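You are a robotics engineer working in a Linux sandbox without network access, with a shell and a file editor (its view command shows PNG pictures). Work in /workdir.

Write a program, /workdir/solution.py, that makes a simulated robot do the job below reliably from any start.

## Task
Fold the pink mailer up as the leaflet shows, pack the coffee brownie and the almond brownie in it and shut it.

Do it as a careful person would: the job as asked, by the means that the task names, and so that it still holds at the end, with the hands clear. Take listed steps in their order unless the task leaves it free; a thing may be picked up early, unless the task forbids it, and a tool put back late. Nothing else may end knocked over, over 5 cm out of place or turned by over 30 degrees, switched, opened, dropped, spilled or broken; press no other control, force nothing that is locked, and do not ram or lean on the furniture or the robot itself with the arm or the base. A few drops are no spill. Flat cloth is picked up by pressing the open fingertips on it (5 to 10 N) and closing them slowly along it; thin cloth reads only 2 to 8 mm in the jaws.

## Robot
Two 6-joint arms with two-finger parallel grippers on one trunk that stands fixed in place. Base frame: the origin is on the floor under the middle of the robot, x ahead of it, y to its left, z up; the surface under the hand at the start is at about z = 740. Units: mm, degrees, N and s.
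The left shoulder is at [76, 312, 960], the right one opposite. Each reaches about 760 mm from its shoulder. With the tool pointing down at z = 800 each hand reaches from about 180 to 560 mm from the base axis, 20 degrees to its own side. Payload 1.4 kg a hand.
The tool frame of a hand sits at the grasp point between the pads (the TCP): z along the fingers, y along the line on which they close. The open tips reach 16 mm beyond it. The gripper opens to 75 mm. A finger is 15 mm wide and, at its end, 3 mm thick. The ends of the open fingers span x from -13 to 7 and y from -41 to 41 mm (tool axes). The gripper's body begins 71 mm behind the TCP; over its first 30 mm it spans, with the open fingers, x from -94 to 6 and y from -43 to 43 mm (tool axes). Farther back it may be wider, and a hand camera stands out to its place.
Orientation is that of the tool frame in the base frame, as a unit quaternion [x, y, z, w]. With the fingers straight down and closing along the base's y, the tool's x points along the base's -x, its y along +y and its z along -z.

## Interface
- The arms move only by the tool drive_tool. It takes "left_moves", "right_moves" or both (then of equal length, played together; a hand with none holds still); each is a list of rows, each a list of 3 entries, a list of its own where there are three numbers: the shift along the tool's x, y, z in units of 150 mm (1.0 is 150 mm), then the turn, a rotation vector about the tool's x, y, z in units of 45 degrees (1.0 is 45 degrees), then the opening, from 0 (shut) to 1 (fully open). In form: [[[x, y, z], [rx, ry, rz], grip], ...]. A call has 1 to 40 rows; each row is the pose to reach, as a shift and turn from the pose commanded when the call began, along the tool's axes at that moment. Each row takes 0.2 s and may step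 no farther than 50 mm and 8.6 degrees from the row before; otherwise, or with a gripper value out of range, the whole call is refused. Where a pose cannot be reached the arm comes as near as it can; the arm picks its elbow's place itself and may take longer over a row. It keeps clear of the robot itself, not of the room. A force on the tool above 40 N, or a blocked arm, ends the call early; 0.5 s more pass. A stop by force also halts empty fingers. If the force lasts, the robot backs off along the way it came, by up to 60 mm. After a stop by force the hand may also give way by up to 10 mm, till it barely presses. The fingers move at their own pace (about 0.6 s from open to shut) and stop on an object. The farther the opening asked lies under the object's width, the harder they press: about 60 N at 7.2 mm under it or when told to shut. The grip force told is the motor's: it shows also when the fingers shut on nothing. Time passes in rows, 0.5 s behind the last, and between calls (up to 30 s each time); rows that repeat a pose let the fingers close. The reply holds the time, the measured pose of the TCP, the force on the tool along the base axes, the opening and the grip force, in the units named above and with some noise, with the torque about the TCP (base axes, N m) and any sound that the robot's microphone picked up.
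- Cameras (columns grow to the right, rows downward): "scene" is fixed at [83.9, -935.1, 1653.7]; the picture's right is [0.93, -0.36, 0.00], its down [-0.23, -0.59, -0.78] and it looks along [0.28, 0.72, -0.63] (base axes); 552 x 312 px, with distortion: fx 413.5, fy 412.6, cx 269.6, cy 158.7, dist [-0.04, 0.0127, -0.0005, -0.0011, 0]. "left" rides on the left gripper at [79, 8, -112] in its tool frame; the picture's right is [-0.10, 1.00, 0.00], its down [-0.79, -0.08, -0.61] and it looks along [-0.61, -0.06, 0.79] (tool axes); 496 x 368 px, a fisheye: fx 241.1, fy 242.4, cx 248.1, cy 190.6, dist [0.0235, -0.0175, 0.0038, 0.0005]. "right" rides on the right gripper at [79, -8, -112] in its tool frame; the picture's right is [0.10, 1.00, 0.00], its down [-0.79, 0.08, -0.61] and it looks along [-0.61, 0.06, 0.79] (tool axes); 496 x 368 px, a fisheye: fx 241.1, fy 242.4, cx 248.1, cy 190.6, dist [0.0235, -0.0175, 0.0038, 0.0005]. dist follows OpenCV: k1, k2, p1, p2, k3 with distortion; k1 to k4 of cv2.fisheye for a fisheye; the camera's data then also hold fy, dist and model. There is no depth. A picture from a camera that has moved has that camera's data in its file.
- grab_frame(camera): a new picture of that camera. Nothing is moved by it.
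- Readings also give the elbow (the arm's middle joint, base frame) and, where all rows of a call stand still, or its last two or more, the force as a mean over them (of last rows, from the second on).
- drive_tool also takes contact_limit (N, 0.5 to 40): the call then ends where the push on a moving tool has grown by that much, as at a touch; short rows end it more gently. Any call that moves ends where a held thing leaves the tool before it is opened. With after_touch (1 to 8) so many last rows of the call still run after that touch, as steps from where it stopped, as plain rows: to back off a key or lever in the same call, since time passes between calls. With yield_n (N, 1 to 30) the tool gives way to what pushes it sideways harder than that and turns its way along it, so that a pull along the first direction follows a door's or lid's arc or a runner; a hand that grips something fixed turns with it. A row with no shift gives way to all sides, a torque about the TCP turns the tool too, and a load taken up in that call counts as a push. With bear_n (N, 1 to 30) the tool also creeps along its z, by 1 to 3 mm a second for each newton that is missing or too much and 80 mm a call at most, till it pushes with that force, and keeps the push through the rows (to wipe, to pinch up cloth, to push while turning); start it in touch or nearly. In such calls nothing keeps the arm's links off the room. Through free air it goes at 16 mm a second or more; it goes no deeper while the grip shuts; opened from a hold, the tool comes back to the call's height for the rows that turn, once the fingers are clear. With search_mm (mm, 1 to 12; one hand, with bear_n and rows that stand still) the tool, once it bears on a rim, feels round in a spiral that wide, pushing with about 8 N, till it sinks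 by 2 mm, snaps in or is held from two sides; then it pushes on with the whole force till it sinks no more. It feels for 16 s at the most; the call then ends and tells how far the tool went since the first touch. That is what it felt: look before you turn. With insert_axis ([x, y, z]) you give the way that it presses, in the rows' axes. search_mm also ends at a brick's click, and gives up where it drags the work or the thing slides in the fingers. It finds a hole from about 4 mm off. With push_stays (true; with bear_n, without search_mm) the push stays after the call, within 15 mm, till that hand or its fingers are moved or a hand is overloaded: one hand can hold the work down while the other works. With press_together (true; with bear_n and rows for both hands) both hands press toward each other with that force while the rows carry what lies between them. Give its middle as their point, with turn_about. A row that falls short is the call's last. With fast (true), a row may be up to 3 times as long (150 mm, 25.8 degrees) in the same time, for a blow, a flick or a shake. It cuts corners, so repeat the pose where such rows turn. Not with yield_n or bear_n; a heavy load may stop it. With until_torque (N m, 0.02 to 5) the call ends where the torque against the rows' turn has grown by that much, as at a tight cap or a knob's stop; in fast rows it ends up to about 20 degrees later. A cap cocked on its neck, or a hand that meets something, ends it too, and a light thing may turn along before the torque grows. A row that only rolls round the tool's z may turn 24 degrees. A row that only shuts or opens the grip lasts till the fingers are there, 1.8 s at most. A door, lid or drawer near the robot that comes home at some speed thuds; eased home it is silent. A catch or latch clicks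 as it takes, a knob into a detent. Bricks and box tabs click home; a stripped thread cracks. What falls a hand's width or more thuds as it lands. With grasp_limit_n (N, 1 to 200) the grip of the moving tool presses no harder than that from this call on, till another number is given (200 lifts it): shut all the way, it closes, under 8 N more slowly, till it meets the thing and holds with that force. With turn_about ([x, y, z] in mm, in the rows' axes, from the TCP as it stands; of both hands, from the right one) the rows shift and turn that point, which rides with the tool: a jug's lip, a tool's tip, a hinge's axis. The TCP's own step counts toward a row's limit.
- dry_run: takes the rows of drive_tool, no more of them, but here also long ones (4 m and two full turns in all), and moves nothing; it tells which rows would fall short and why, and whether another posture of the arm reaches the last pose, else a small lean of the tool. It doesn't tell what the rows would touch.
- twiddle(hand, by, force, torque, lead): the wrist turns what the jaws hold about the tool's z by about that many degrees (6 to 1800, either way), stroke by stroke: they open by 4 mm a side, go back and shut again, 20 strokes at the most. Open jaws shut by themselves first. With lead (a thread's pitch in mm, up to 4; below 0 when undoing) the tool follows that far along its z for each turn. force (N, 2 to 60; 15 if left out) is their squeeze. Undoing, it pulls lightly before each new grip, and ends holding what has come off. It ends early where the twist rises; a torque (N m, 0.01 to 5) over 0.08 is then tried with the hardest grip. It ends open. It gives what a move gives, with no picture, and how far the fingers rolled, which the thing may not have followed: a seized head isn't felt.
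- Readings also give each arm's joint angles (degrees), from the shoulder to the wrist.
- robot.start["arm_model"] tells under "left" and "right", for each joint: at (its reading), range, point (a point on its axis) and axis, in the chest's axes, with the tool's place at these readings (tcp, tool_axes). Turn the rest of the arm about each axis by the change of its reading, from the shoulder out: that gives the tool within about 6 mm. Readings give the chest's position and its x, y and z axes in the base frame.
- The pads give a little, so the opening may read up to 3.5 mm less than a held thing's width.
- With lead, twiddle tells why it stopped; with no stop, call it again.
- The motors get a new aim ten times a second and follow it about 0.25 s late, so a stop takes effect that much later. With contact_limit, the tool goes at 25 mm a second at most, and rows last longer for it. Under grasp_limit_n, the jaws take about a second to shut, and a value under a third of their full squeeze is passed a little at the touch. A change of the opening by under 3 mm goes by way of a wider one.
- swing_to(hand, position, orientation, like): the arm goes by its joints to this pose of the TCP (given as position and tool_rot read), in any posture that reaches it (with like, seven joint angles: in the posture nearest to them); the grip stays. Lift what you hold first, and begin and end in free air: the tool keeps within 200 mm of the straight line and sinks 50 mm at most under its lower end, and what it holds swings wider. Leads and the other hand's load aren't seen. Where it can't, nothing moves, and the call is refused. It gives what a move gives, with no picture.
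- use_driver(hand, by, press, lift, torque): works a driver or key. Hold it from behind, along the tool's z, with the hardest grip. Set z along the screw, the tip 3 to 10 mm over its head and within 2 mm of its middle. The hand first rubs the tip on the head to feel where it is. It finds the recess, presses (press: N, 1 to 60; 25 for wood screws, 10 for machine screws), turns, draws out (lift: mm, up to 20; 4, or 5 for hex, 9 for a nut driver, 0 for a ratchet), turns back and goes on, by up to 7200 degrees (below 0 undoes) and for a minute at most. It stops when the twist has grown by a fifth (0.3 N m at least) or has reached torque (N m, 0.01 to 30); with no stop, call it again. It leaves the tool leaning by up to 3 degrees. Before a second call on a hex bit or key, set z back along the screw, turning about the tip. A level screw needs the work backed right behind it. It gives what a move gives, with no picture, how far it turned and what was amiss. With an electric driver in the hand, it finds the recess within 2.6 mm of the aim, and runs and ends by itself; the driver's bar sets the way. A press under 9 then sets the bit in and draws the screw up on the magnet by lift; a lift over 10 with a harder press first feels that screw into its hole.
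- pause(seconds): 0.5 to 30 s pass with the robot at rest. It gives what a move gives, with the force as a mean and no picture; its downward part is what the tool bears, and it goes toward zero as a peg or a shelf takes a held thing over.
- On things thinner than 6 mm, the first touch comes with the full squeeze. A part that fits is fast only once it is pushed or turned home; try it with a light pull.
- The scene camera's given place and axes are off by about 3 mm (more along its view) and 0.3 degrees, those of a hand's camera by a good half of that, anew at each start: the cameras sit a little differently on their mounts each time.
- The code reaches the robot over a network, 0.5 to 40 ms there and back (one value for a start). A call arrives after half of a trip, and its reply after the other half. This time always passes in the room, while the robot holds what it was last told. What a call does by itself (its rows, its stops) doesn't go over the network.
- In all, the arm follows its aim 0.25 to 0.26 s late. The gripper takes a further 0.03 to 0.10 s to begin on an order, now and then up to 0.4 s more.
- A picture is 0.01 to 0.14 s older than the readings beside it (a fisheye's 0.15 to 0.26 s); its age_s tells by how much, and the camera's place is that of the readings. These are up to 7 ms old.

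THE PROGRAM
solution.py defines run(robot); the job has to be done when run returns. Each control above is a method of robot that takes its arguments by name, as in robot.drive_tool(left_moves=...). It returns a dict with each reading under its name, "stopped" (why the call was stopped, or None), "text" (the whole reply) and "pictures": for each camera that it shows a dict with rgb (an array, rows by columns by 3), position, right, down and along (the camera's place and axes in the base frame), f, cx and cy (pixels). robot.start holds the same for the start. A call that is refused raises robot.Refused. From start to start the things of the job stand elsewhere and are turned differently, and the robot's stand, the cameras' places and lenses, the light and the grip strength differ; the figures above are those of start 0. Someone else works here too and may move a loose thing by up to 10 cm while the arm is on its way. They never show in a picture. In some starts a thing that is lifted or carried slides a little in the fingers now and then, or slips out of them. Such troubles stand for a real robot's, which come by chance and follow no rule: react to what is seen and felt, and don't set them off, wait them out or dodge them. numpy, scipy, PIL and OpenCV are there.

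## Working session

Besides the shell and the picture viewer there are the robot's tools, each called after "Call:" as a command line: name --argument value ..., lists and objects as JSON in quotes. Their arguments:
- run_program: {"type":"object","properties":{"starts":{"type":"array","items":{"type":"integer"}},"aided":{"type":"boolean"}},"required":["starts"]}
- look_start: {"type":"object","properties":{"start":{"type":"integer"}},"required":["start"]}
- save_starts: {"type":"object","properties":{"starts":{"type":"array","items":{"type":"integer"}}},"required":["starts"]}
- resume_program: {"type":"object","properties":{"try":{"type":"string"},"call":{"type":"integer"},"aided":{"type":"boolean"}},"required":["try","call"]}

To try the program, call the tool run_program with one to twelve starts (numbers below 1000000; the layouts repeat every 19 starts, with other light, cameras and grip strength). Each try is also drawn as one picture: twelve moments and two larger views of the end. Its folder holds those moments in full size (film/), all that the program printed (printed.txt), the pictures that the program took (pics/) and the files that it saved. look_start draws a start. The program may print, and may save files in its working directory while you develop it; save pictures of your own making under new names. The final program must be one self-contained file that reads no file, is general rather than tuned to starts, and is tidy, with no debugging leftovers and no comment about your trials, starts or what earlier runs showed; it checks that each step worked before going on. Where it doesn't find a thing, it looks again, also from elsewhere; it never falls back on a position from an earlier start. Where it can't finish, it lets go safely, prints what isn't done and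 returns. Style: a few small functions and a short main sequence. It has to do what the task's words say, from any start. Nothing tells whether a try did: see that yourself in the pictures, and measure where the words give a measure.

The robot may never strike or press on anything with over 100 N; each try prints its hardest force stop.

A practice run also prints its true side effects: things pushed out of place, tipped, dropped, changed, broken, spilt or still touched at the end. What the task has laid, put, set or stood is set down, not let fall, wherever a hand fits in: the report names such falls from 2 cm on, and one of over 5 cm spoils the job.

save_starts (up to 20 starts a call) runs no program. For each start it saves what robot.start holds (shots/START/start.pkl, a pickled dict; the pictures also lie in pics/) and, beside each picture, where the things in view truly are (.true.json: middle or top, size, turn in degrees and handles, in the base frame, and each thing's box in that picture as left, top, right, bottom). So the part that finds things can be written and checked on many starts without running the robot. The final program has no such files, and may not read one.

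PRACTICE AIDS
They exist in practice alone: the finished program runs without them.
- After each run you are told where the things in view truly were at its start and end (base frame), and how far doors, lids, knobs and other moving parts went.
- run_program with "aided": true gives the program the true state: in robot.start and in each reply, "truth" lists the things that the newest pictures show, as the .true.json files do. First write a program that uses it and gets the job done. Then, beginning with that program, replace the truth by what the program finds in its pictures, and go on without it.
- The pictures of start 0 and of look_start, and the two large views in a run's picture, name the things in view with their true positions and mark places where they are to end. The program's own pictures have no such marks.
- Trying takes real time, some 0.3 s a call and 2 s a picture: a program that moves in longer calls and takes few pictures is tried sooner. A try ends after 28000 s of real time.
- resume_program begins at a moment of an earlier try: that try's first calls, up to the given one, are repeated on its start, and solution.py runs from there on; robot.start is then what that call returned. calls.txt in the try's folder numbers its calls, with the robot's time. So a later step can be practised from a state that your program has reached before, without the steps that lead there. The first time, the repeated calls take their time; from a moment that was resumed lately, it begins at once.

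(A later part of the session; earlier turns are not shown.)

```bash
cd /workdir; ls dev; wc -l dev/*.py
```

```text
a_balls.py
a_err.py
a_fric.py
a_grip.py
a_ident.py
a_outl.py
a_views.py
bot0.py
cam.py
draw.py
dry.py
e1.py
e10.py
e11.py
e12.py
e13.py
e14.py
e15.py
e16.py
e17.py
e18.py
e2.py
e3.py
e4.py
e5.py
e6.py
e7.py
e8.py
e9.py
e_ident.py
e_views.py
f.sh
g.sh
geo.py
harness.py
kin.py
last.sh
loc.py
log.sh
mk.py
mont.py
old_p6.txt
old_p7.txt
old_seat.txt
outl0.py
p1_math.py
p2_arm.py
p3_cam.py
p4_model.py
p5_see.py
p6_moves.py
p7_fold.py
pics.py
rect0.py
sim.py
t_arm.py
util.py
    13 dev/a_balls.py
    24 dev/a_err.py
    34 dev/a_fric.py
    13 dev/a_grip.py
    11 dev/a_ident.py
    45 dev/a_outl.py
    26 dev/a_views.py
    26 dev/bot0.py
    38 dev/cam.py
    17 dev/draw.py
    42 dev/dry.py
    28 dev/e1.py
    19 dev/e10.py
    21 dev/e11.py
    18 dev/e12.py
    25 dev/e13.py
    21 dev/e14.py
    19 dev/e15.py
    13 dev/e16.py
     6 dev/e17.py
    13 dev/e18.py
    27 dev/e2.py
    23 dev/e3.py
    21 dev/e4.py
    22 dev/e5.py
    30 dev/e6.py
    25 dev/e7.py
    37 dev/e8.py
    40 dev/e9.py
    39 dev/e_ident.py
    18 dev/e_views.py
    52 dev/geo.py
   100 dev/harness.py
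    93 dev/kin.py
    74 dev/loc.py
     8 dev/mk.py
    18 dev/mont.py
    33 dev/outl0.py
    94 dev/p1_math.py
   313 dev/p2_arm.py
    42 dev/p3_cam.py
    70 dev/p4_model.py
    52 dev/p5_see.py
    53 dev/p6_moves.py
   232 dev/p7_fold.py
    13 dev/pics.py
    11 dev/rect0.py
   168 dev/sim.py
    11 dev/t_arm.py
    17 dev/util.py
  2208 total
```

```bash
cd /workdir/dev; cat p1_math.py p2_arm.py
```

```text
"""Folds the mailer blank into a box, packs both brownies and shuts the lid. Units: mm, degrees, N."""
import re

import cv2
import numpy as np
from scipy.spatial.transform import Rotation

X, Y, Z = np.eye(3)


class NotDone(Exception):
    """A step of the job could not be finished."""


# ---------------------------------------------------------------- poses

def unit(v):
    v = np.asarray(v, float)
    return v / np.linalg.norm(v)


def sin(degrees):
    return np.sin(np.radians(degrees))


def cos(degrees):
    return np.cos(np.radians(degrees))


def heading(v):
    return np.degrees(np.arctan2(v[1], v[0]))


def wrap(degrees):
    return (degrees + 180) % 360 - 180


def turn(vector):
    """The rotation matrix of a rotation vector."""
    return cv2.Rodrigues(np.radians(np.asarray(vector, float)))[0]


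def turn_of(R):
    return Rotation.from_matrix(R).as_rotvec(degrees=True)


def pose(p=(0, 0, 0), R=None):
    T = np.eye(4)
    T[:3, 3] = p
    if R is not None:
        T[:3, :3] = R
    return T


def nudge(x):
    return pose(x[:3], turn(x[3:6]))


def inv(T):
    return pose(-T[:3, :3].T @ T[:3, 3], T[:3, :3].T)


def apply(T, p):
    return np.asarray(p, float) @ T[:3, :3].T + T[:3, 3]


def hinge(point, vector):
    R = turn(vector)
    return pose(np.asarray(point, float) - R @ np.asarray(point, float), R)


def apart(A, B):
    """The shift and the turn that lead from pose A to pose B."""
    return np.r_[B[:3, 3] - A[:3, 3], turn_of(B[:3, :3] @ A[:3, :3].T)]


def between(A, B, share):
    d = share * apart(A, B)
    return pose(A[:3, 3] + d[:3], turn(d[3:]) @ A[:3, :3])


def facing(along, camera):
    """The tool's orientation with the fingers along one direction and the camera's side towards another."""
    z = unit(along)
    x = unit(np.asarray(camera, float) - z * np.dot(camera, z))
    return np.column_stack([x, np.cross(z, x), z])


def slopes(function, x, step=0.01):
    """A function's value and its derivatives."""
    value = function(x)
    return value, np.array([(function(x + step * e) - value) / step for e in np.eye(len(x))]).T


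# ---------------------------------------------------------------- arms

SHOULDER, UPPER, FORE, CRANK, WRIST = 20.0, 264.0, 252.25, 13.772, 73.8
WRIST_IN_TOOL = np.array([-44.0, 0.0, -166.55])
TIP = np.array([0.0, 0.0, 16.0])
LOW = np.array([-148, -88, 2, -88, 2, -118]) + 3.0
HIGH = np.array([173, 118, 175, 88, 178, 118]) - 3.0
FRICTION = np.array([0.25, 0.95, 0.75, 0.55, 0.55, 0.55])
STIFFNESS = np.array([80, 80, 80, 10, 10, 10]) * 1000 * np.pi / 180
ERROR_SPREAD = np.r_[[2.5] * 6, 15, 15, 5, 0.7, 0.7, 0.7, 1.2, 1.2, 1.2, 0.2, 0.2, 0.2, 0.3, 0.3, 0.3, [0.15] * 6]
HAND = np.array([(-44, 0, -135, 32), (-44, 0, -108, 32), (80, 0, -118, 19), (45, 0, -121, 9), (15, 0, -121, 9)]
                + [(x, y, -83, 17) for x in (-84, -60, -36, -10) for y in (-36, -12, 12, 36)], float)
FINGER = np.array([(1.5, 1, 14.5, 1.8), (-6, 1, 14.5, 1.8), (1, 2, 4, 2.5), (-15, 2, 4, 2.5), (0, 3.5, -9, 4), (-13, 3.5, -9, 4),
                   (-26, 3.5, -9, 4), (-3, 6.5, -24, 7), (-20, 6.5, -24, 7), (-36, 6.5, -24, 7), (-6, 11, -42, 11),
                   (-27, 11, -42, 11), (-48, 11, -42, 11), (-8, 17, -60, 13), (-34, 17, -60, 13), (-60, 15, -58, 13), (-86, 12, -62, 12)])
FLIP = np.diag([-1.0, 1.0, -1.0])
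ROBOT = pose([0, 0, 741.5], turn(Z * -90))


def loads(q):
    """The shares of their greatest weight that the three pitch joints bear."""
    hand = 1.7 * sin(q[1] + q[2] + q[3])
    fore = hand + 5.2 * sin(q[1] + q[2] - CRANK)
    return np.array([(fore + 8.5 * sin(q[1])) / 12, fore / 6, hand / 1.7])


class Arm:
    """One arm: its kinematics, the errors of its readings and what it was last told."""

    def __init__(self, start, name):
        self.name, self.side = name, 1 if name == "right" else -1
        chest = pose(start["chest position"], Rotation.from_matrix(np.array(start["chest axes"]).T).as_matrix())
        self.base = chest @ pose([60, -300 * self.side, 0])
        self.mirror = np.diag([1.0, self.side, 1.0, 1.0])
        self.error = np.zeros(len(ERROR_SPREAD))
        self.sights = []
        self.lead, self.drag, self.push, self.grip = np.zeros(6), np.zeros((2, 6)), np.zeros(3), 1.0
        self.command, self.point = None, TIP
        self.read(start)
        self.q = self.angles.copy()

    def read(self, reply):
        self.reading = pose(reply[self.name + "_position"], Rotation.from_quat(reply[self.name + "_tool_rot"]).as_matrix())
        self.angles = self.inverse(self.reading)
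        self.gap = reply[self.name + "_finger_gap"]
        self.force = np.array(reply[self.name + "_contact_force"])

    def rest(self):
        self.command, self.q, self.lead, self.push = self.reading, self.angles, np.zeros(6), np.zeros(3)

    def forward(self, q):
        pitch, fore = q[1] + q[2] + q[3] - 180, q[1] + q[2] - CRANK
        out = SHOULDER + UPPER * sin(q[1]) + FORE * sin(fore) - WRIST * sin(pitch)
        up = UPPER * cos(q[1]) + FORE * cos(fore) - WRIST * cos(pitch)
        R = turn(Z * q[0]) @ turn(Y * pitch) @ turn(X * (90 - q[4])) @ turn(Z * -q[5]) @ FLIP
        T = pose(np.array([out * cos(q[0]), out * sin(q[0]), up]) - R @ WRIST_IN_TOOL, R)
        return self.base @ self.mirror @ T @ self.mirror

    def inverse(self, T):
        """The joint angles for a pose as it is read; they may lie beyond the limits."""
        T = self.mirror @ inv(self.base) @ T @ self.mirror
        wrist = apply(T, WRIST_IN_TOOL)
        swing = heading(wrist)
        M = turn(Z * -swing) @ T[:3, :3] @ FLIP
        pitch, lean = np.degrees([np.arctan2(M[0, 2], M[2, 2]), np.arcsin(np.clip(-M[1, 2], -1, 1))])
        out = np.hypot(*wrist[:2]) - SHOULDER + WRIST * sin(pitch)
        up = wrist[2] + WRIST * cos(pitch)
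        bend = np.degrees(np.arccos(np.clip((out ** 2 + up ** 2 - UPPER ** 2 - FORE ** 2) / (2 * UPPER * FORE), -1, 1)))
        raised = heading([up, out]) - heading([UPPER + FORE * cos(bend), FORE * sin(bend)])
        elbow = bend + CRANK
        return np.array([swing, raised, elbow, pitch + 180 - raised - elbow, 90 - lean, -heading([M[1, 1], M[1, 0]])])

    def slack(self, q, lead, error):
        return error[:6] + np.r_[0, error[18:21] * loads(q), 0, 0] + error[21:27] * lead

    def truly(self, q, lead=None, error=None):
        """Where the tool really is when the joints read q."""
        error = self.error if error is None else error
        slack = self.slack(q, self.lead if lead is None else lead, error)
        return self.base @ nudge(error[6:12]) @ inv(self.base) @ self.forward(q + slack)

    def joints_for(self, T):
        """The readings at which the tool really is at this pose."""
        q = self.inverse(self.base @ inv(nudge(self.error[6:12])) @ inv(self.base) @ T)
        return q - self.slack(q, self.lead, self.error)

    def room(self, T):
        """By how many degrees the joints stay within their limits at this pose."""
        q = self.joints_for(T)
        return min((q - LOW).min(), (HIGH - q).min(), q[2] - CRANK - 8)

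    @property
    def aim(self):
        return self.truly(self.q)

    @property
    def place(self):
        return self.truly(self.angles)

    def balls(self, q, gap):
        """Spheres (x, y, z, radius) that cover the arm from the shoulder to the fingertips."""
        T = self.truly(q)
        shift = T @ inv(self.forward(q))
        pitch, fore = q[1] + q[2] + q[3], q[1] + q[2] - CRANK
        shoulder = np.array([SHOULDER, 0, 0])
        elbow = shoulder + UPPER * np.array([sin(q[1]), 0, cos(q[1])])
        knuckle = elbow + FORE * np.array([sin(fore), 0, cos(fore)])
        wrist = knuckle + WRIST * np.array([sin(pitch), 0, cos(pitch)])
        crook = elbow + 60 * np.array([-cos(q[1] + q[2]), 0, sin(q[1] + q[2])])
        links = np.vstack([np.linspace(shoulder, elbow, 7), np.linspace(crook, knuckle, 8),
                           wrist + np.outer([0, 45, 75], [-cos(pitch), 0, sin(pitch)])])
        links = apply(shift @ self.base @ self.mirror @ pose(R=turn(Z * q[0])), links)
        fingers = [FINGER[:, :3] * [1, s, 1] + [0, s * gap / 2, 0] for s in (1, -1)]
        return np.c_[np.vstack([links, apply(T, np.vstack([HAND[:, :3], *fingers]))]),
                     np.r_[[38] * 6, 48, 46, [32] * 6, 42, 36, 36, 34, HAND[:, 3], FINGER[:, 3], FINGER[:, 3]]]

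    def camera_pose(self, q, lead, mount, error):
        return self.truly(q, lead, error) @ mount @ nudge(error[12:18])

    def calibrate(self):
        """Fits the errors of the readings to the camera poses that were seen."""
        def misfit(x):
            rows = [weight @ apart(np.eye(4), inv(seen) @ self.camera_pose(q, lead, mount, x))
                    for q, lead, mount, seen, weight in self.sights]
            return np.concatenate(rows + [x / ERROR_SPREAD])

        for _ in range(3):
            value, J = slopes(misfit, self.error)
            self.error = self.error - np.linalg.lstsq(J, value, rcond=None)[0]

    def row(self, q, grip, push, point):
        """The next commanded pose: it leads the joints by their friction and by the force that is asked."""
        self.lead = np.clip(self.lead + (q - self.q) / 0.15, -1, 1)
        self.q, self.grip, self.push, self.point = q, grip, push, point
        told = q + self.lead * FRICTION * np.r_[1, 0.6 + 0.7 * loads(q)[0], 1, 1, 1, 1]
        told = told + (self.drag[0] * (1 - self.lead) + self.drag[1] * (1 + self.lead)) / 2
        if push.any():
            told = told + slopes(lambda a: apply(self.forward(a), point), q)[1].T @ push * 180 / np.pi / STIFFNESS
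        return self.forward(np.clip(told, LOW - 2, HIGH + 2))

    def learn(self, moved):
        """Takes what is left of a free move as friction, and leads each joint towards its aim again."""
        short = self.q - self.angles
        for j in np.flatnonzero((moved * self.lead > 0.1) | (short * self.lead > 0.1)):
            if abs(self.lead[j]) > 0.9:
                way = int(self.lead[j] > 0)
                self.drag[way, j] = np.clip(self.drag[way, j] + 0.8 * short[j], -1, 1)
        self.lead = np.where(abs(short) > 0.2, np.sign(short), self.lead)


def clearance(a, b):
    """The least distance between two sets of spheres."""
    return (np.linalg.norm(a[:, None, :3] - b[None, :, :3], axis=2) - a[:, None, 3] - b[None, :, 3]).min()


def spot(p, lean=(0, 0), camera=-90):
    """A fingertip's pose: its place, how far the hand leans towards x and y, and the heading of the camera's side."""
    along = -np.r_[np.tan(np.radians(lean)), 1]
    return pose(p, facing(along, [cos(camera), sin(camera), 0]))


class Path:
    """The rows of one arm, from where it was last sent.

    They are given as poses of a point of the tool in a frame whose x points to the arm's own side.
    """

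    def __init__(self, arm, frame=ROBOT, tip=TIP):
        self.arm, self.rows, self.q, self.grip = arm, [], arm.q, arm.grip
        self.frame, self.tool = frame @ np.diag([arm.side, 1, 1, 1]), pose(-np.asarray(tip, float)) @ arm.mirror
        self.T, self.push = self.local(arm.aim), arm.push @ self.frame[:3, :3]

    def local(self, T):
        return inv(self.frame) @ T @ inv(self.tool)

    def joints(self, T):
        return self.arm.joints_for(self.frame @ T @ self.tool)

    def add(self, q):
        self.q = np.clip(q, LOW, HIGH)
        self.rows.append((self.q, self.grip, self.frame[:3, :3] @ self.push, inv(self.tool)[:3, 3]))

    def to(self, goal=None, pace=30.0, push=None, rows=1):
        """A straight move, at so many mm a row, while the force at the point changes to the one given."""
        start, first = self.T, self.push
        goal = start if goal is None else goal
        push = first if push is None else np.asarray(push, float)
        d = apart(start, goal)
        n = int(np.ceil(max(rows, np.linalg.norm(d[:3]) / pace, np.linalg.norm(d[3:]) / min(6, pace / 2.5),
                            np.linalg.norm(push - first) / 3) - 1e-6))
        for i in range(1, n + 1):
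            self.push = first + (push - first) * i / n
            self.add(self.joints(between(start, goal, i / n)))
        self.T = goal
        return self

    def by(self, shift, **how):
        return self.to(pose(shift) @ self.T, **how)

    def swing(self, goal):
        """A move by the joints, which never sinks under its lower end."""
        first, last = self.q, np.clip(self.joints(goal), LOW, HIGH)
        trail = [self.arm.truly(first + (last - first) * s) for s in np.linspace(0, 1, 9)]
        steps = np.array([apart(a, b) for a, b in zip(trail, trail[1:])]).reshape(8, 2, 3)
        n = int(8 * (np.linalg.norm(steps, axis=2) / [34, 6]).max()) + 1
        for i in range(1, n + 1):
            T = self.local(self.arm.truly(first + (last - first) * i / n))
            T[2, 3] = max(T[2, 3], min(self.T[2, 3], goal[2, 3]))
            self.add(self.joints(T))
        self.T = goal
        return self

    def jaws(self, gap, rows=0):
        self.grip = float(np.clip(gap / 75, 0, 1))
        return self.wait(rows)

    def wait(self, rows):
        for _ in range(rows):
            self.add(self.q)
        return self


class Hands:
    """Both arms, and the calls that move them."""

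    def __init__(self, robot):
        self.robot = robot
        self.left, self.right = Arm(robot.start, "left"), Arm(robot.start, "right")
        self.both = (self.left, self.right)

    def path(self, arm, tip=TIP):
        return Path(arm, self.box, tip)

    def other(self, arm):
        return self.left if arm is self.right else self.right

    def heed(self, reply):
        self.reply = reply
        for arm in self.both:
            arm.read(reply)

    def anchor(self, arm):
        """Sends an arm to where it is, so that its commanded pose is known again."""
        arm.rest()
        self.heed(self.robot.swing_to(hand=arm.name, position=arm.command[:3, 3].tolist(),
                                      orientation=Rotation.from_matrix(arm.command[:3, :3]).as_quat().tolist()))

    def send(self, rows, **options):
        """Drives through the first of these poses in one call; gives the ones that are left."""
        arms, steps = list(rows[0]), []
        last = {arm: arm.command for arm in arms}
        for row in rows:
            n = int((np.linalg.norm([apart(last[arm], row[arm][0]).reshape(2, 3) for arm in arms], axis=2) / [47, 7]).max()) + 1
            steps += [{arm: (between(last[arm], row[arm][0], k / n), row[arm][1]) for arm in arms} for k in range(1, n + 1)]
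            last = {arm: row[arm][0] for arm in arms}
        moves, count = {arm.name + "_moves": [] for arm in arms}, 0
        while count < min(40, len(steps)) and all(not m or np.linalg.norm(m[-1][1]) < 2.3 for m in moves.values()):
            for arm, (T, grip) in steps[count].items():
                D = inv(arm.command) @ T
                moves[arm.name + "_moves"].append([(D[:3, 3] / 150).tolist(), (turn_of(D[:3, :3]) / 45).tolist(), grip])
            count += 1
        self.heed(self.robot.drive_tool(**moves, **options))
        unheld = re.search(r"row (\d+).*left the tool", self.reply["stopped"] or "")
        if unheld:
            idle = {arm: (arm.command, arm.grip) for arm in self.both if arm.command is not None}
            for arm in self.both:
                arm.command = arm.reading
            return [{**idle, **row} for row in steps[min(int(unheld[1]), len(steps) - 1):]]
        for arm in arms:
            arm.command = steps[count - 1][arm][0]
        return steps[count:]

    def play(self, *paths, **options):
        """Runs the paths side by side; False where a force cut them short."""
        count = max(len(path.rows) for path in paths)
        for path in paths:
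            if path.arm.command is None:
                self.anchor(path.arm)
            path.wait(count - len(path.rows))
        rows = [{path.arm: (path.arm.row(*path.rows[i]), path.rows[i][1]) for path in paths} for i in range(count)]
        while rows:
            rows = self.send(rows, **options)
            if self.reply["stopped"] and "left the tool" not in self.reply["stopped"]:
                for arm in self.both:
                    arm.rest()
                return False
            if "out of reach" in self.reply["text"]:
                for path in paths:
                    path.arm.command = None
                raise NotDone("an arm could not follow its path")
        return True

    def place(self, *paths, within=1.5):
        """Runs free moves and corrects their ends by the readings."""
        for _ in range(4):
            before = [path.arm.angles for path in paths]
            if not self.play(*[path.wait(2) for path in paths]):
                return False
            off = [path.arm for path in paths if np.linalg.norm(apart(path.arm.place, path.arm.aim)[:3]) > within]
            for path, angles in zip(paths, before):
                lead = path.arm.lead
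                path.arm.learn(path.arm.angles - angles)
                if path.arm not in off:
                    path.arm.lead = lead
            if not off:
                break
            paths = [Path(arm) for arm in off]
        return True

    def look(self, name):
        return Camera(self.robot.grab_frame(camera=name)["pictures"][name])
```

```bash
cd /workdir/dev; cat p6_moves.py p7_fold.py
```

```text
# ---------------------------------------------------------------- moves

PAD, CORNER, SLOPE, CHISEL = np.array([(-2.0, 0, 16), (4, 0, 16), (-41, 0, -26), (4, 20, 16)])
ENDS = {"front": -1, "back": 1}


def leaning(p, lean, towards=0, roll=0):
    """A fingertip's pose: the hand leans towards a heading, and so does its camera unless the hand is rolled."""
    return pose(p, turn(Z * towards) @ turn(Y * lean) @ turn(Z * roll) @ np.diag([1.0, -1, -1]))


def hold(hands, arm, p, lean, towards, gap=45, force=18):
    """Presses the card down under both fingertips; the push stays."""
    down = leaning((*p, 1.5), lean, towards)
    above = pose(-down[:3, 2] * 40 + Z * 70) @ down
    hands.place(hands.path(arm, CORNER).jaws(gap).swing(above).to(pose(Z * 25) @ down).to(pose(Z * 8) @ down, pace=9))
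    hands.play(hands.path(arm, CORNER).to(down, pace=1.5).to(push=-Z * force).wait(1))


def lift_off(hands, arm, up=90):
    return hands.path(arm, arm.point * [1, arm.side, 1]).to(push=[0, 0, 0]).by(Z * up)


class Span:
    """A pinch that lifts a flat flap: one fingertip stands in its crease, the other takes its edge, and the hand rolls."""

    def __init__(self, hands, arm, crease, inward, camera, width, lean=0):
        self.hands, self.arm, self.inward, self.width = hands, arm, inward, width
        self.start = spot((*crease, 0), lean * np.array([cos(camera), sin(camera)]), camera)
        self.x = 4 if lean else -2

    def path(self, gap):
        return self.hands.path(self.arm, [self.x, np.sign(self.start[:3, 1] @ self.inward) * gap / 2, 16])

    def at(self, roll, inside, up):
        return pose(self.start[:3, 3] + self.inward * inside + Z * up, turn(np.cross(Z, self.inward) * roll) @ self.start[:3, :3])

    def lift(self, top):
        hands, width, inside = self.hands, self.width, (72 - self.width) / 2 - 1.5
        hands.place(self.path(72).jaws(72).swing(self.at(-2, inside, 76)).to(self.at(-2, inside, 6)))
        hands.play(self.path(72).to(self.at(-2, inside, 1), pace=1.2).to(push=-Z * 9).wait(1))
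        hands.play(self.path(72).jaws(width + 1, 3).to(push=-Z * 18).jaws(width - 6, 4), grasp_limit_n=20)
        report(hands, 'squeezed')
        hands.play(self.path(width).to(self.at(top, -1.5, 1), pace=6).wait(1))
        report(hands, f'roll {top}', self.arm.name)

    def drop(self, roll, gap=72):
        hands = self.hands
        hands.play(self.path(self.width).to(self.at(roll, -1.5, 1), pace=6).wait(1))
        hands.play(self.path(gap).jaws(gap, 3))
        path = self.path(gap).to(push=[0, 0, 0])
        hands.play(path.by(-path.T[:3, 2] * 45, pace=12))
        report(hands, 'opened', self.arm.name)
# ---------------------------------------------------------------- folding

def spring(angle, rest, stiffness):
    """The torque that a crease takes at this angle when it last came to rest at that one."""
    return stiffness * np.clip(angle - rest, 0, 0.44 * angle + 6)


def table(x, *rows):
    """Interpolates rows of numbers by their first column."""
    first, *others = np.transpose(rows)
    return [np.interp(x, first, column) for column in others]


def park(hands, *arms):
    hands.play(*[Path(arm).swing(leaning([300, 380, 170], 15)) for arm in arms])


def loosen_side(hands, arm):
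    span = Span(hands, arm, (INNER, -5), -X, -90, 62, 15)
    span.lift(45)
    span.drop(22)


def loosen_back(hands, arm):
    span = Span(hands, arm, (118, 63), -Y, 0, 58)
    span.lift(58)
    span.drop(22, 64)


def loosen_front(hands, arm):
    span = Span(hands, arm, (60, -END), Y, 0, 60, 22)
    span.lift(41)
    span.drop(22)


def push_back(hands, arm, top, holder):
    """Sweeps the back wall up to this angle from the side."""
    def at(angle):
        r, u, lean = table(angle, (4, 80, 100, 60), (8, 75, 90, 62), (20, 68, 86, 70), (32, 60, 82, 75), (60, 50, 78, 76),
                           (100, 52, 74, 72), (120, 54, 72, 60), (140, 54, 70, 52))
        return leaning([u, END + r * cos(angle), r * sin(angle)], lean, -5, -90)

    def add(path, angle, rest, more=0):
        force = more + (spring(angle, rest, 4.4) + 30 * cos(angle) * (angle > rest)) / 55
        path.to(at(angle), push=(Z * cos(angle) - Y * sin(angle)) * force, pace=8)

    rest = hands.angles["back"]
    first = max(4, rest - 16)
    entry = pose(X * 90) @ at(first)
    hands.place(hands.path(arm, CORNER).jaws(0).swing(pose([20, 0, 70]) @ entry).to(entry, pace=15))
    hold(hands, hands.other(arm), *holder)
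    path = hands.path(arm, CORNER).to(at(first), pace=12)
    for angle in np.linspace(first, top, 12):
        add(path, angle, rest + 5)
    add(path, top, rest + 5, 5 * (top > 120))
    hands.play(path.wait(3))
    report(hands, 'back top', 'scene')
    path, rest = hands.path(arm, CORNER), 0.56 * top - 3
    for angle in np.linspace(top, rest - 18, 7):
        add(path, angle, rest)
    hands.play(path.to(push=[0, 0, 0]).by(X * 110, pace=15).by([20, 0, 70]))
    hands.play(lift_off(hands, hands.other(arm), 60))
    report(hands, 'back free', 'scene')


def start_back(hands, arm):
    push_back(hands, arm, 88, ((15, -28), 25, -5, 52))


def finish_back(hands, arm):
    push_back(hands, arm, 140, ((0, -100), 35, -15, 30))


def drag(hands, goal, points):
    """Slides the mailer to this pose under two fingertips."""
    def at(arm, share, p):
        return leaning(apply(inv(hands.box) @ between(hands.box, goal, share), [*p, 1.5]) * [arm.side, 1, 1], 14, 0, -90)

    both = list(zip(hands.both, points))
    hands.place(*[hands.path(arm).jaws(0).swing(pose([20, 0, 90]) @ at(arm, 0, p)).to(pose(Z * 25) @ at(arm, 0, p))
                  .to(pose(Z * 8) @ at(arm, 0, p), pace=9) for arm, p in both], within=3)
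    hands.play(*[hands.path(arm).to(at(arm, 0, p), pace=1.5).to(push=-Z * 6).wait(1) for arm, p in both])
    paths = [hands.path(arm) for arm in hands.both]
    n = int(max(np.linalg.norm(at(arm, 1, p) - at(arm, 0, p)) for arm, p in both) / 8) + 2
    for path, (arm, p) in zip(paths, both):
        for i in range(1, n + 1):
            step = (at(arm, i / n, p) - path.T)[:3, 3]
            path.to(at(arm, i / n, p), push=3 * step / (np.linalg.norm(step) + 0.5) - Z * 6)
    hands.play(*[path.wait(2) for path in paths])
    report(hands, 'dragged', 'scene')
    paths = [hands.path(arm) for arm in hands.both]
    hands.play(*[path.by((path.T - path.local(path.arm.place))[:3, 3] * [1, 1, 0], pace=5).wait(2) for path in paths])
    report(hands, 'corrected', 'scene')
    paths = [hands.path(arm) for arm in hands.both]
    hands.play(*[path.to(path.local(path.arm.place), push=-Z * 6).to(push=[0, 0, 0]).by([20, 0, 90]) for path in paths])


def at_front(angle):
    """The pose of the near fingertip on the outside of the front wall."""
    r, tilt, lean = table(angle, (0, 59, 22, 12), (16, 54, 25, 12), (30, 52, 27, 12), (50, 50, 26, 17), (70, 48, 18, 22),
                          (90, 48, 10, 27), (115, 49, 8, 32), (140, 50, 8, 32))
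    return spot([68, -END - r * cos(angle), r * sin(angle)], (lean, -tilt), 0)


def push_front(hands, arm):
    """Gets the near finger's pad under the front wall's edge and sweeps the wall up."""
    def add(path, angle, rest, more=0):
        path.to(at_front(angle), push=(Z * cos(angle) + Y * sin(angle)) * (more + spring(angle, rest, 4.4) / 55), pace=8)

    tip, entry = CHISEL, pose(-Y * 16) @ at_front(4)
    hands.place(hands.path(arm, tip).jaws(40).swing(pose([0, 30, 100]) @ entry).to(pose(Z * 40) @ entry).to(pose(Z * 16) @ entry, pace=12), within=3)
    hands.place(hands.path(arm, tip).to(entry, pace=4))
    hold(hands, hands.other(arm), (12, 28), 40, 0, 24)
    path = hands.path(arm, tip)
    for angle in np.linspace(4, 140, 12):
        add(path, angle, hands.angles["front"], *table(angle, (4, 0), (16, 1.3), (45, 1.8), (70, 0.6), (90, 0)))
    add(path, 140, hands.angles["front"], 5)
    hands.play(path.wait(3))
    report(hands, 'front top', 'scene')
    path = hands.path(arm, tip)
    for angle in np.linspace(140, 66, 6):
        add(path, angle, 76)
    hands.play(path.by(Z * 40, pace=15).by([60, 0, 50]))
    hands.play(lift_off(hands, hands.other(arm), 80))
    report(hands, 'front free', 'scene')


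def fold_ear(hands, arm, wall):
    """Bends the ear of the front or back wall well past square."""
    end, ear = 1 if wall == "back" else -1, (wall + " ear", 1)

    def add(path, angle, rest):
        panel = folded(ear, {wall: hands.angles[wall], ear: angle})
        yaw, = table(angle, (0, -35), (60, -5), (160, 0)) if end < 0 else table(angle, (30, -3), (90, -40), (160, -68))
        return path.to(leaning(np.maximum(apply(panel, [EAR + 44, end * (END + 20), -5]), [0, -200, 8]), 42, yaw, -90),
                       push=panel[:3, 2] * spring(angle, rest, 1.44) / 46, pace=10)

    first = add(hands.path(arm), -32, 0).T
    hands.place(hands.path(arm).jaws(0).swing(pose([70, 0, 60]) @ first).to(pose([45, 0, 10]) @ first), within=3)
    path = hands.path(arm).to(first, pace=12)
    for angle in range(-20, 161, 20):
        add(path, angle, 0)
    hands.play(path.wait(2))
    report(hands, wall + ' ear top', 'scene')
    path = hands.path(arm)
    for angle in range(140, 59, -20):
        add(path, angle, 82)
    hands.play(path.by([60, 0, 30], pace=20))
    report(hands, wall + ' ear free', 'scene')


def fold_ears(hands, arm):
    hold(hands, hands.other(arm), (140, -12), 15, 0, 55)
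    fold_ear(hands, arm, "back")
    fold_ear(hands, arm, "front")
    hands.play(lift_off(hands, hands.other(arm), 90))


def sideways(p, lean):
    """A pose with the jaws closing across a side wall, pitched away from the lid."""
    return pose(p, turn(Y * lean) @ turn(X * 20) @ leaning(p, 0, -90)[:3, :3])


def square_walls(hands, arm):
    """Stands the front and back walls upright by bearing on their ears; the other hand keeps them so."""
    def path(wall):
        return hands.path(arms[wall], SLOPE + Y * (31 if wall == "back" else 10))

    def at(wall, share):
        ear, first = (wall + " ear", 1), hands.angles[wall]
        panel = folded(ear, {wall: first + share * (94 - first), ear: hands.angles[ear[0], arms[wall].side]})
        return leaning(apply(panel, [EAR + 30, ENDS[wall] * 121.4, 0]), 42, 0, 180)

    holder = hands.other(arm)
    arms = {"front": arm, "back": holder}
    hands.place(*[path(wall).jaws(62 * (wall == "back")).swing(pose([50, -20, 60]) @ at(wall, 0)).to(pose(Z * 20) @ at(wall, 0), pace=15)
                  for wall in arms], within=2.5)
    hands.play(*[path(wall).to(at(wall, 0), pace=4).to(push=-Z * 6).wait(1) for wall in arms])
    report(hands, 'landed', 'scene')
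    paths = {"front": path("front"), "back": path("back").wait(3)}
    for wall in arms:
        for share in np.linspace(0, 1, 8)[1:]:
            paths[wall].to(at(wall, share), push=[0, -1.5 * ENDS[wall], -6 - 5 * share], pace=7)
    hands.play(*[path.wait(2) for path in paths.values()])
    report(hands, 'squared', 'scene')
    hands.play(hands.path(holder, SLOPE).to(push=-Z * 20).wait(2))
    hands.play(lift_off(hands, arm, 30).by([70, 0, 20]), hands.path(holder, SLOPE).wait(4).jaws(48, 3))
    report(hands, 'pressed', 'scene')


CURL = ((12, 7, 28, 34, 0, 70, 0.2, -0.4), (26, 12, 36, 29, 0, 76, 0.7, -0.4), (45, 15, 45, 26, 0, 80, 1.2, 0), (65, 18, 52, 25, 0, 80, 1.7, 0.8),
        (80, 20, 58, 25, 0, 80, 2, 1.6), (90, 22, 62, 26, 0, 80, 2.2, 2.5), (90, 60, 40, 28, 0, 76, 5, 12), (90, 90, 18, 30, 0, 74, 6, 25))
PINCH = ((66, 50, 30, 22, 52, 70, 1, 0), (80, 50, 42, 20, 48, 62, 2, 1), (90, 58, 56, 19, 46, 58, 3, 3),
         (90, 90, 35, 18, 43, 55, 3, 22), (90, 90, 45, 18, 32, 45, 3, 22), (90, 90, 56, 18, 24, 34, 2.5, 22),
         (90, 90, 68, 19, 18, 22, 2, 22), (90, 90, 80, 20, 12, 10, 1.5, 22), (90, 90, 92, 21, 7, -2, 1, 22))


def roll(path, keys):
    for outer, rim, inner, reach, gap, lean, inward, down in keys:
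        touch = apply(folded(("inner", 1), {("outer", 1): outer, ("rim", 1): rim, ("inner", 1): inner}), [INNER + reach, -8, -2 - 3 * (gap == 0)])
        path.jaws(gap).to(sideways(touch, lean) @ pose(-Y * gap / 2), push=[-inward, 0, -down], pace=16)
    return path


def steps(hands, arm, path, keys):
    if not STEP:
        return hands.play(roll(path, keys).wait(2), grasp_limit_n=20)
    for key in keys:
        hands.play(roll(path, [key]).wait(1), grasp_limit_n=20); path = hands.path(arm, PAD); report(hands, str(key[:3]), 'scene')


def crease_side(hands, arm):
    """Scoops a side up, curls it over and irons its rim down with the flank of the shut fingers."""
    hands.place(hands.path(arm, PAD).jaws(0).swing(sideways([270, -8, 80], 60)).to(sideways([255, -8, 30], 60)), within=3)
    hands.place(hands.path(arm, PAD).to(sideways([245, -8, 6], 60), pace=6))
    steps(hands, arm, hands.path(arm, PAD).to(sideways([216, -8, 6], 60), pace=10), CURL)
    hands.play(hands.path(arm, PAD).to(push=[-2, 0, -2]).by([20, 0, 25], push=[0, 0, 0], pace=12).to(sideways([175, -8, 90], 74)))
    report(hands, 'creased', 'scene')


def roll_side(hands, arm):
    """Pinches a creased side over the ears, bearing on its rim, till its tabs click."""
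    hands.place(hands.path(arm, PAD).jaws(56).to(sideways([160, -8, 62], 74)), within=3)
    steps(hands, arm, hands.path(arm, PAD), PINCH)
    report(hands, 'rolled', 'scene')


def let_go(hands, *arms):
    hands.play(*[hands.path(arm, PAD).to(push=[0, 0, 0]).wait(1).jaws(36, 3) for arm in arms])
    hands.play(*[lift_off(hands, arm, 90) for arm in arms])
    report(hands, 'free', 'scene')
```

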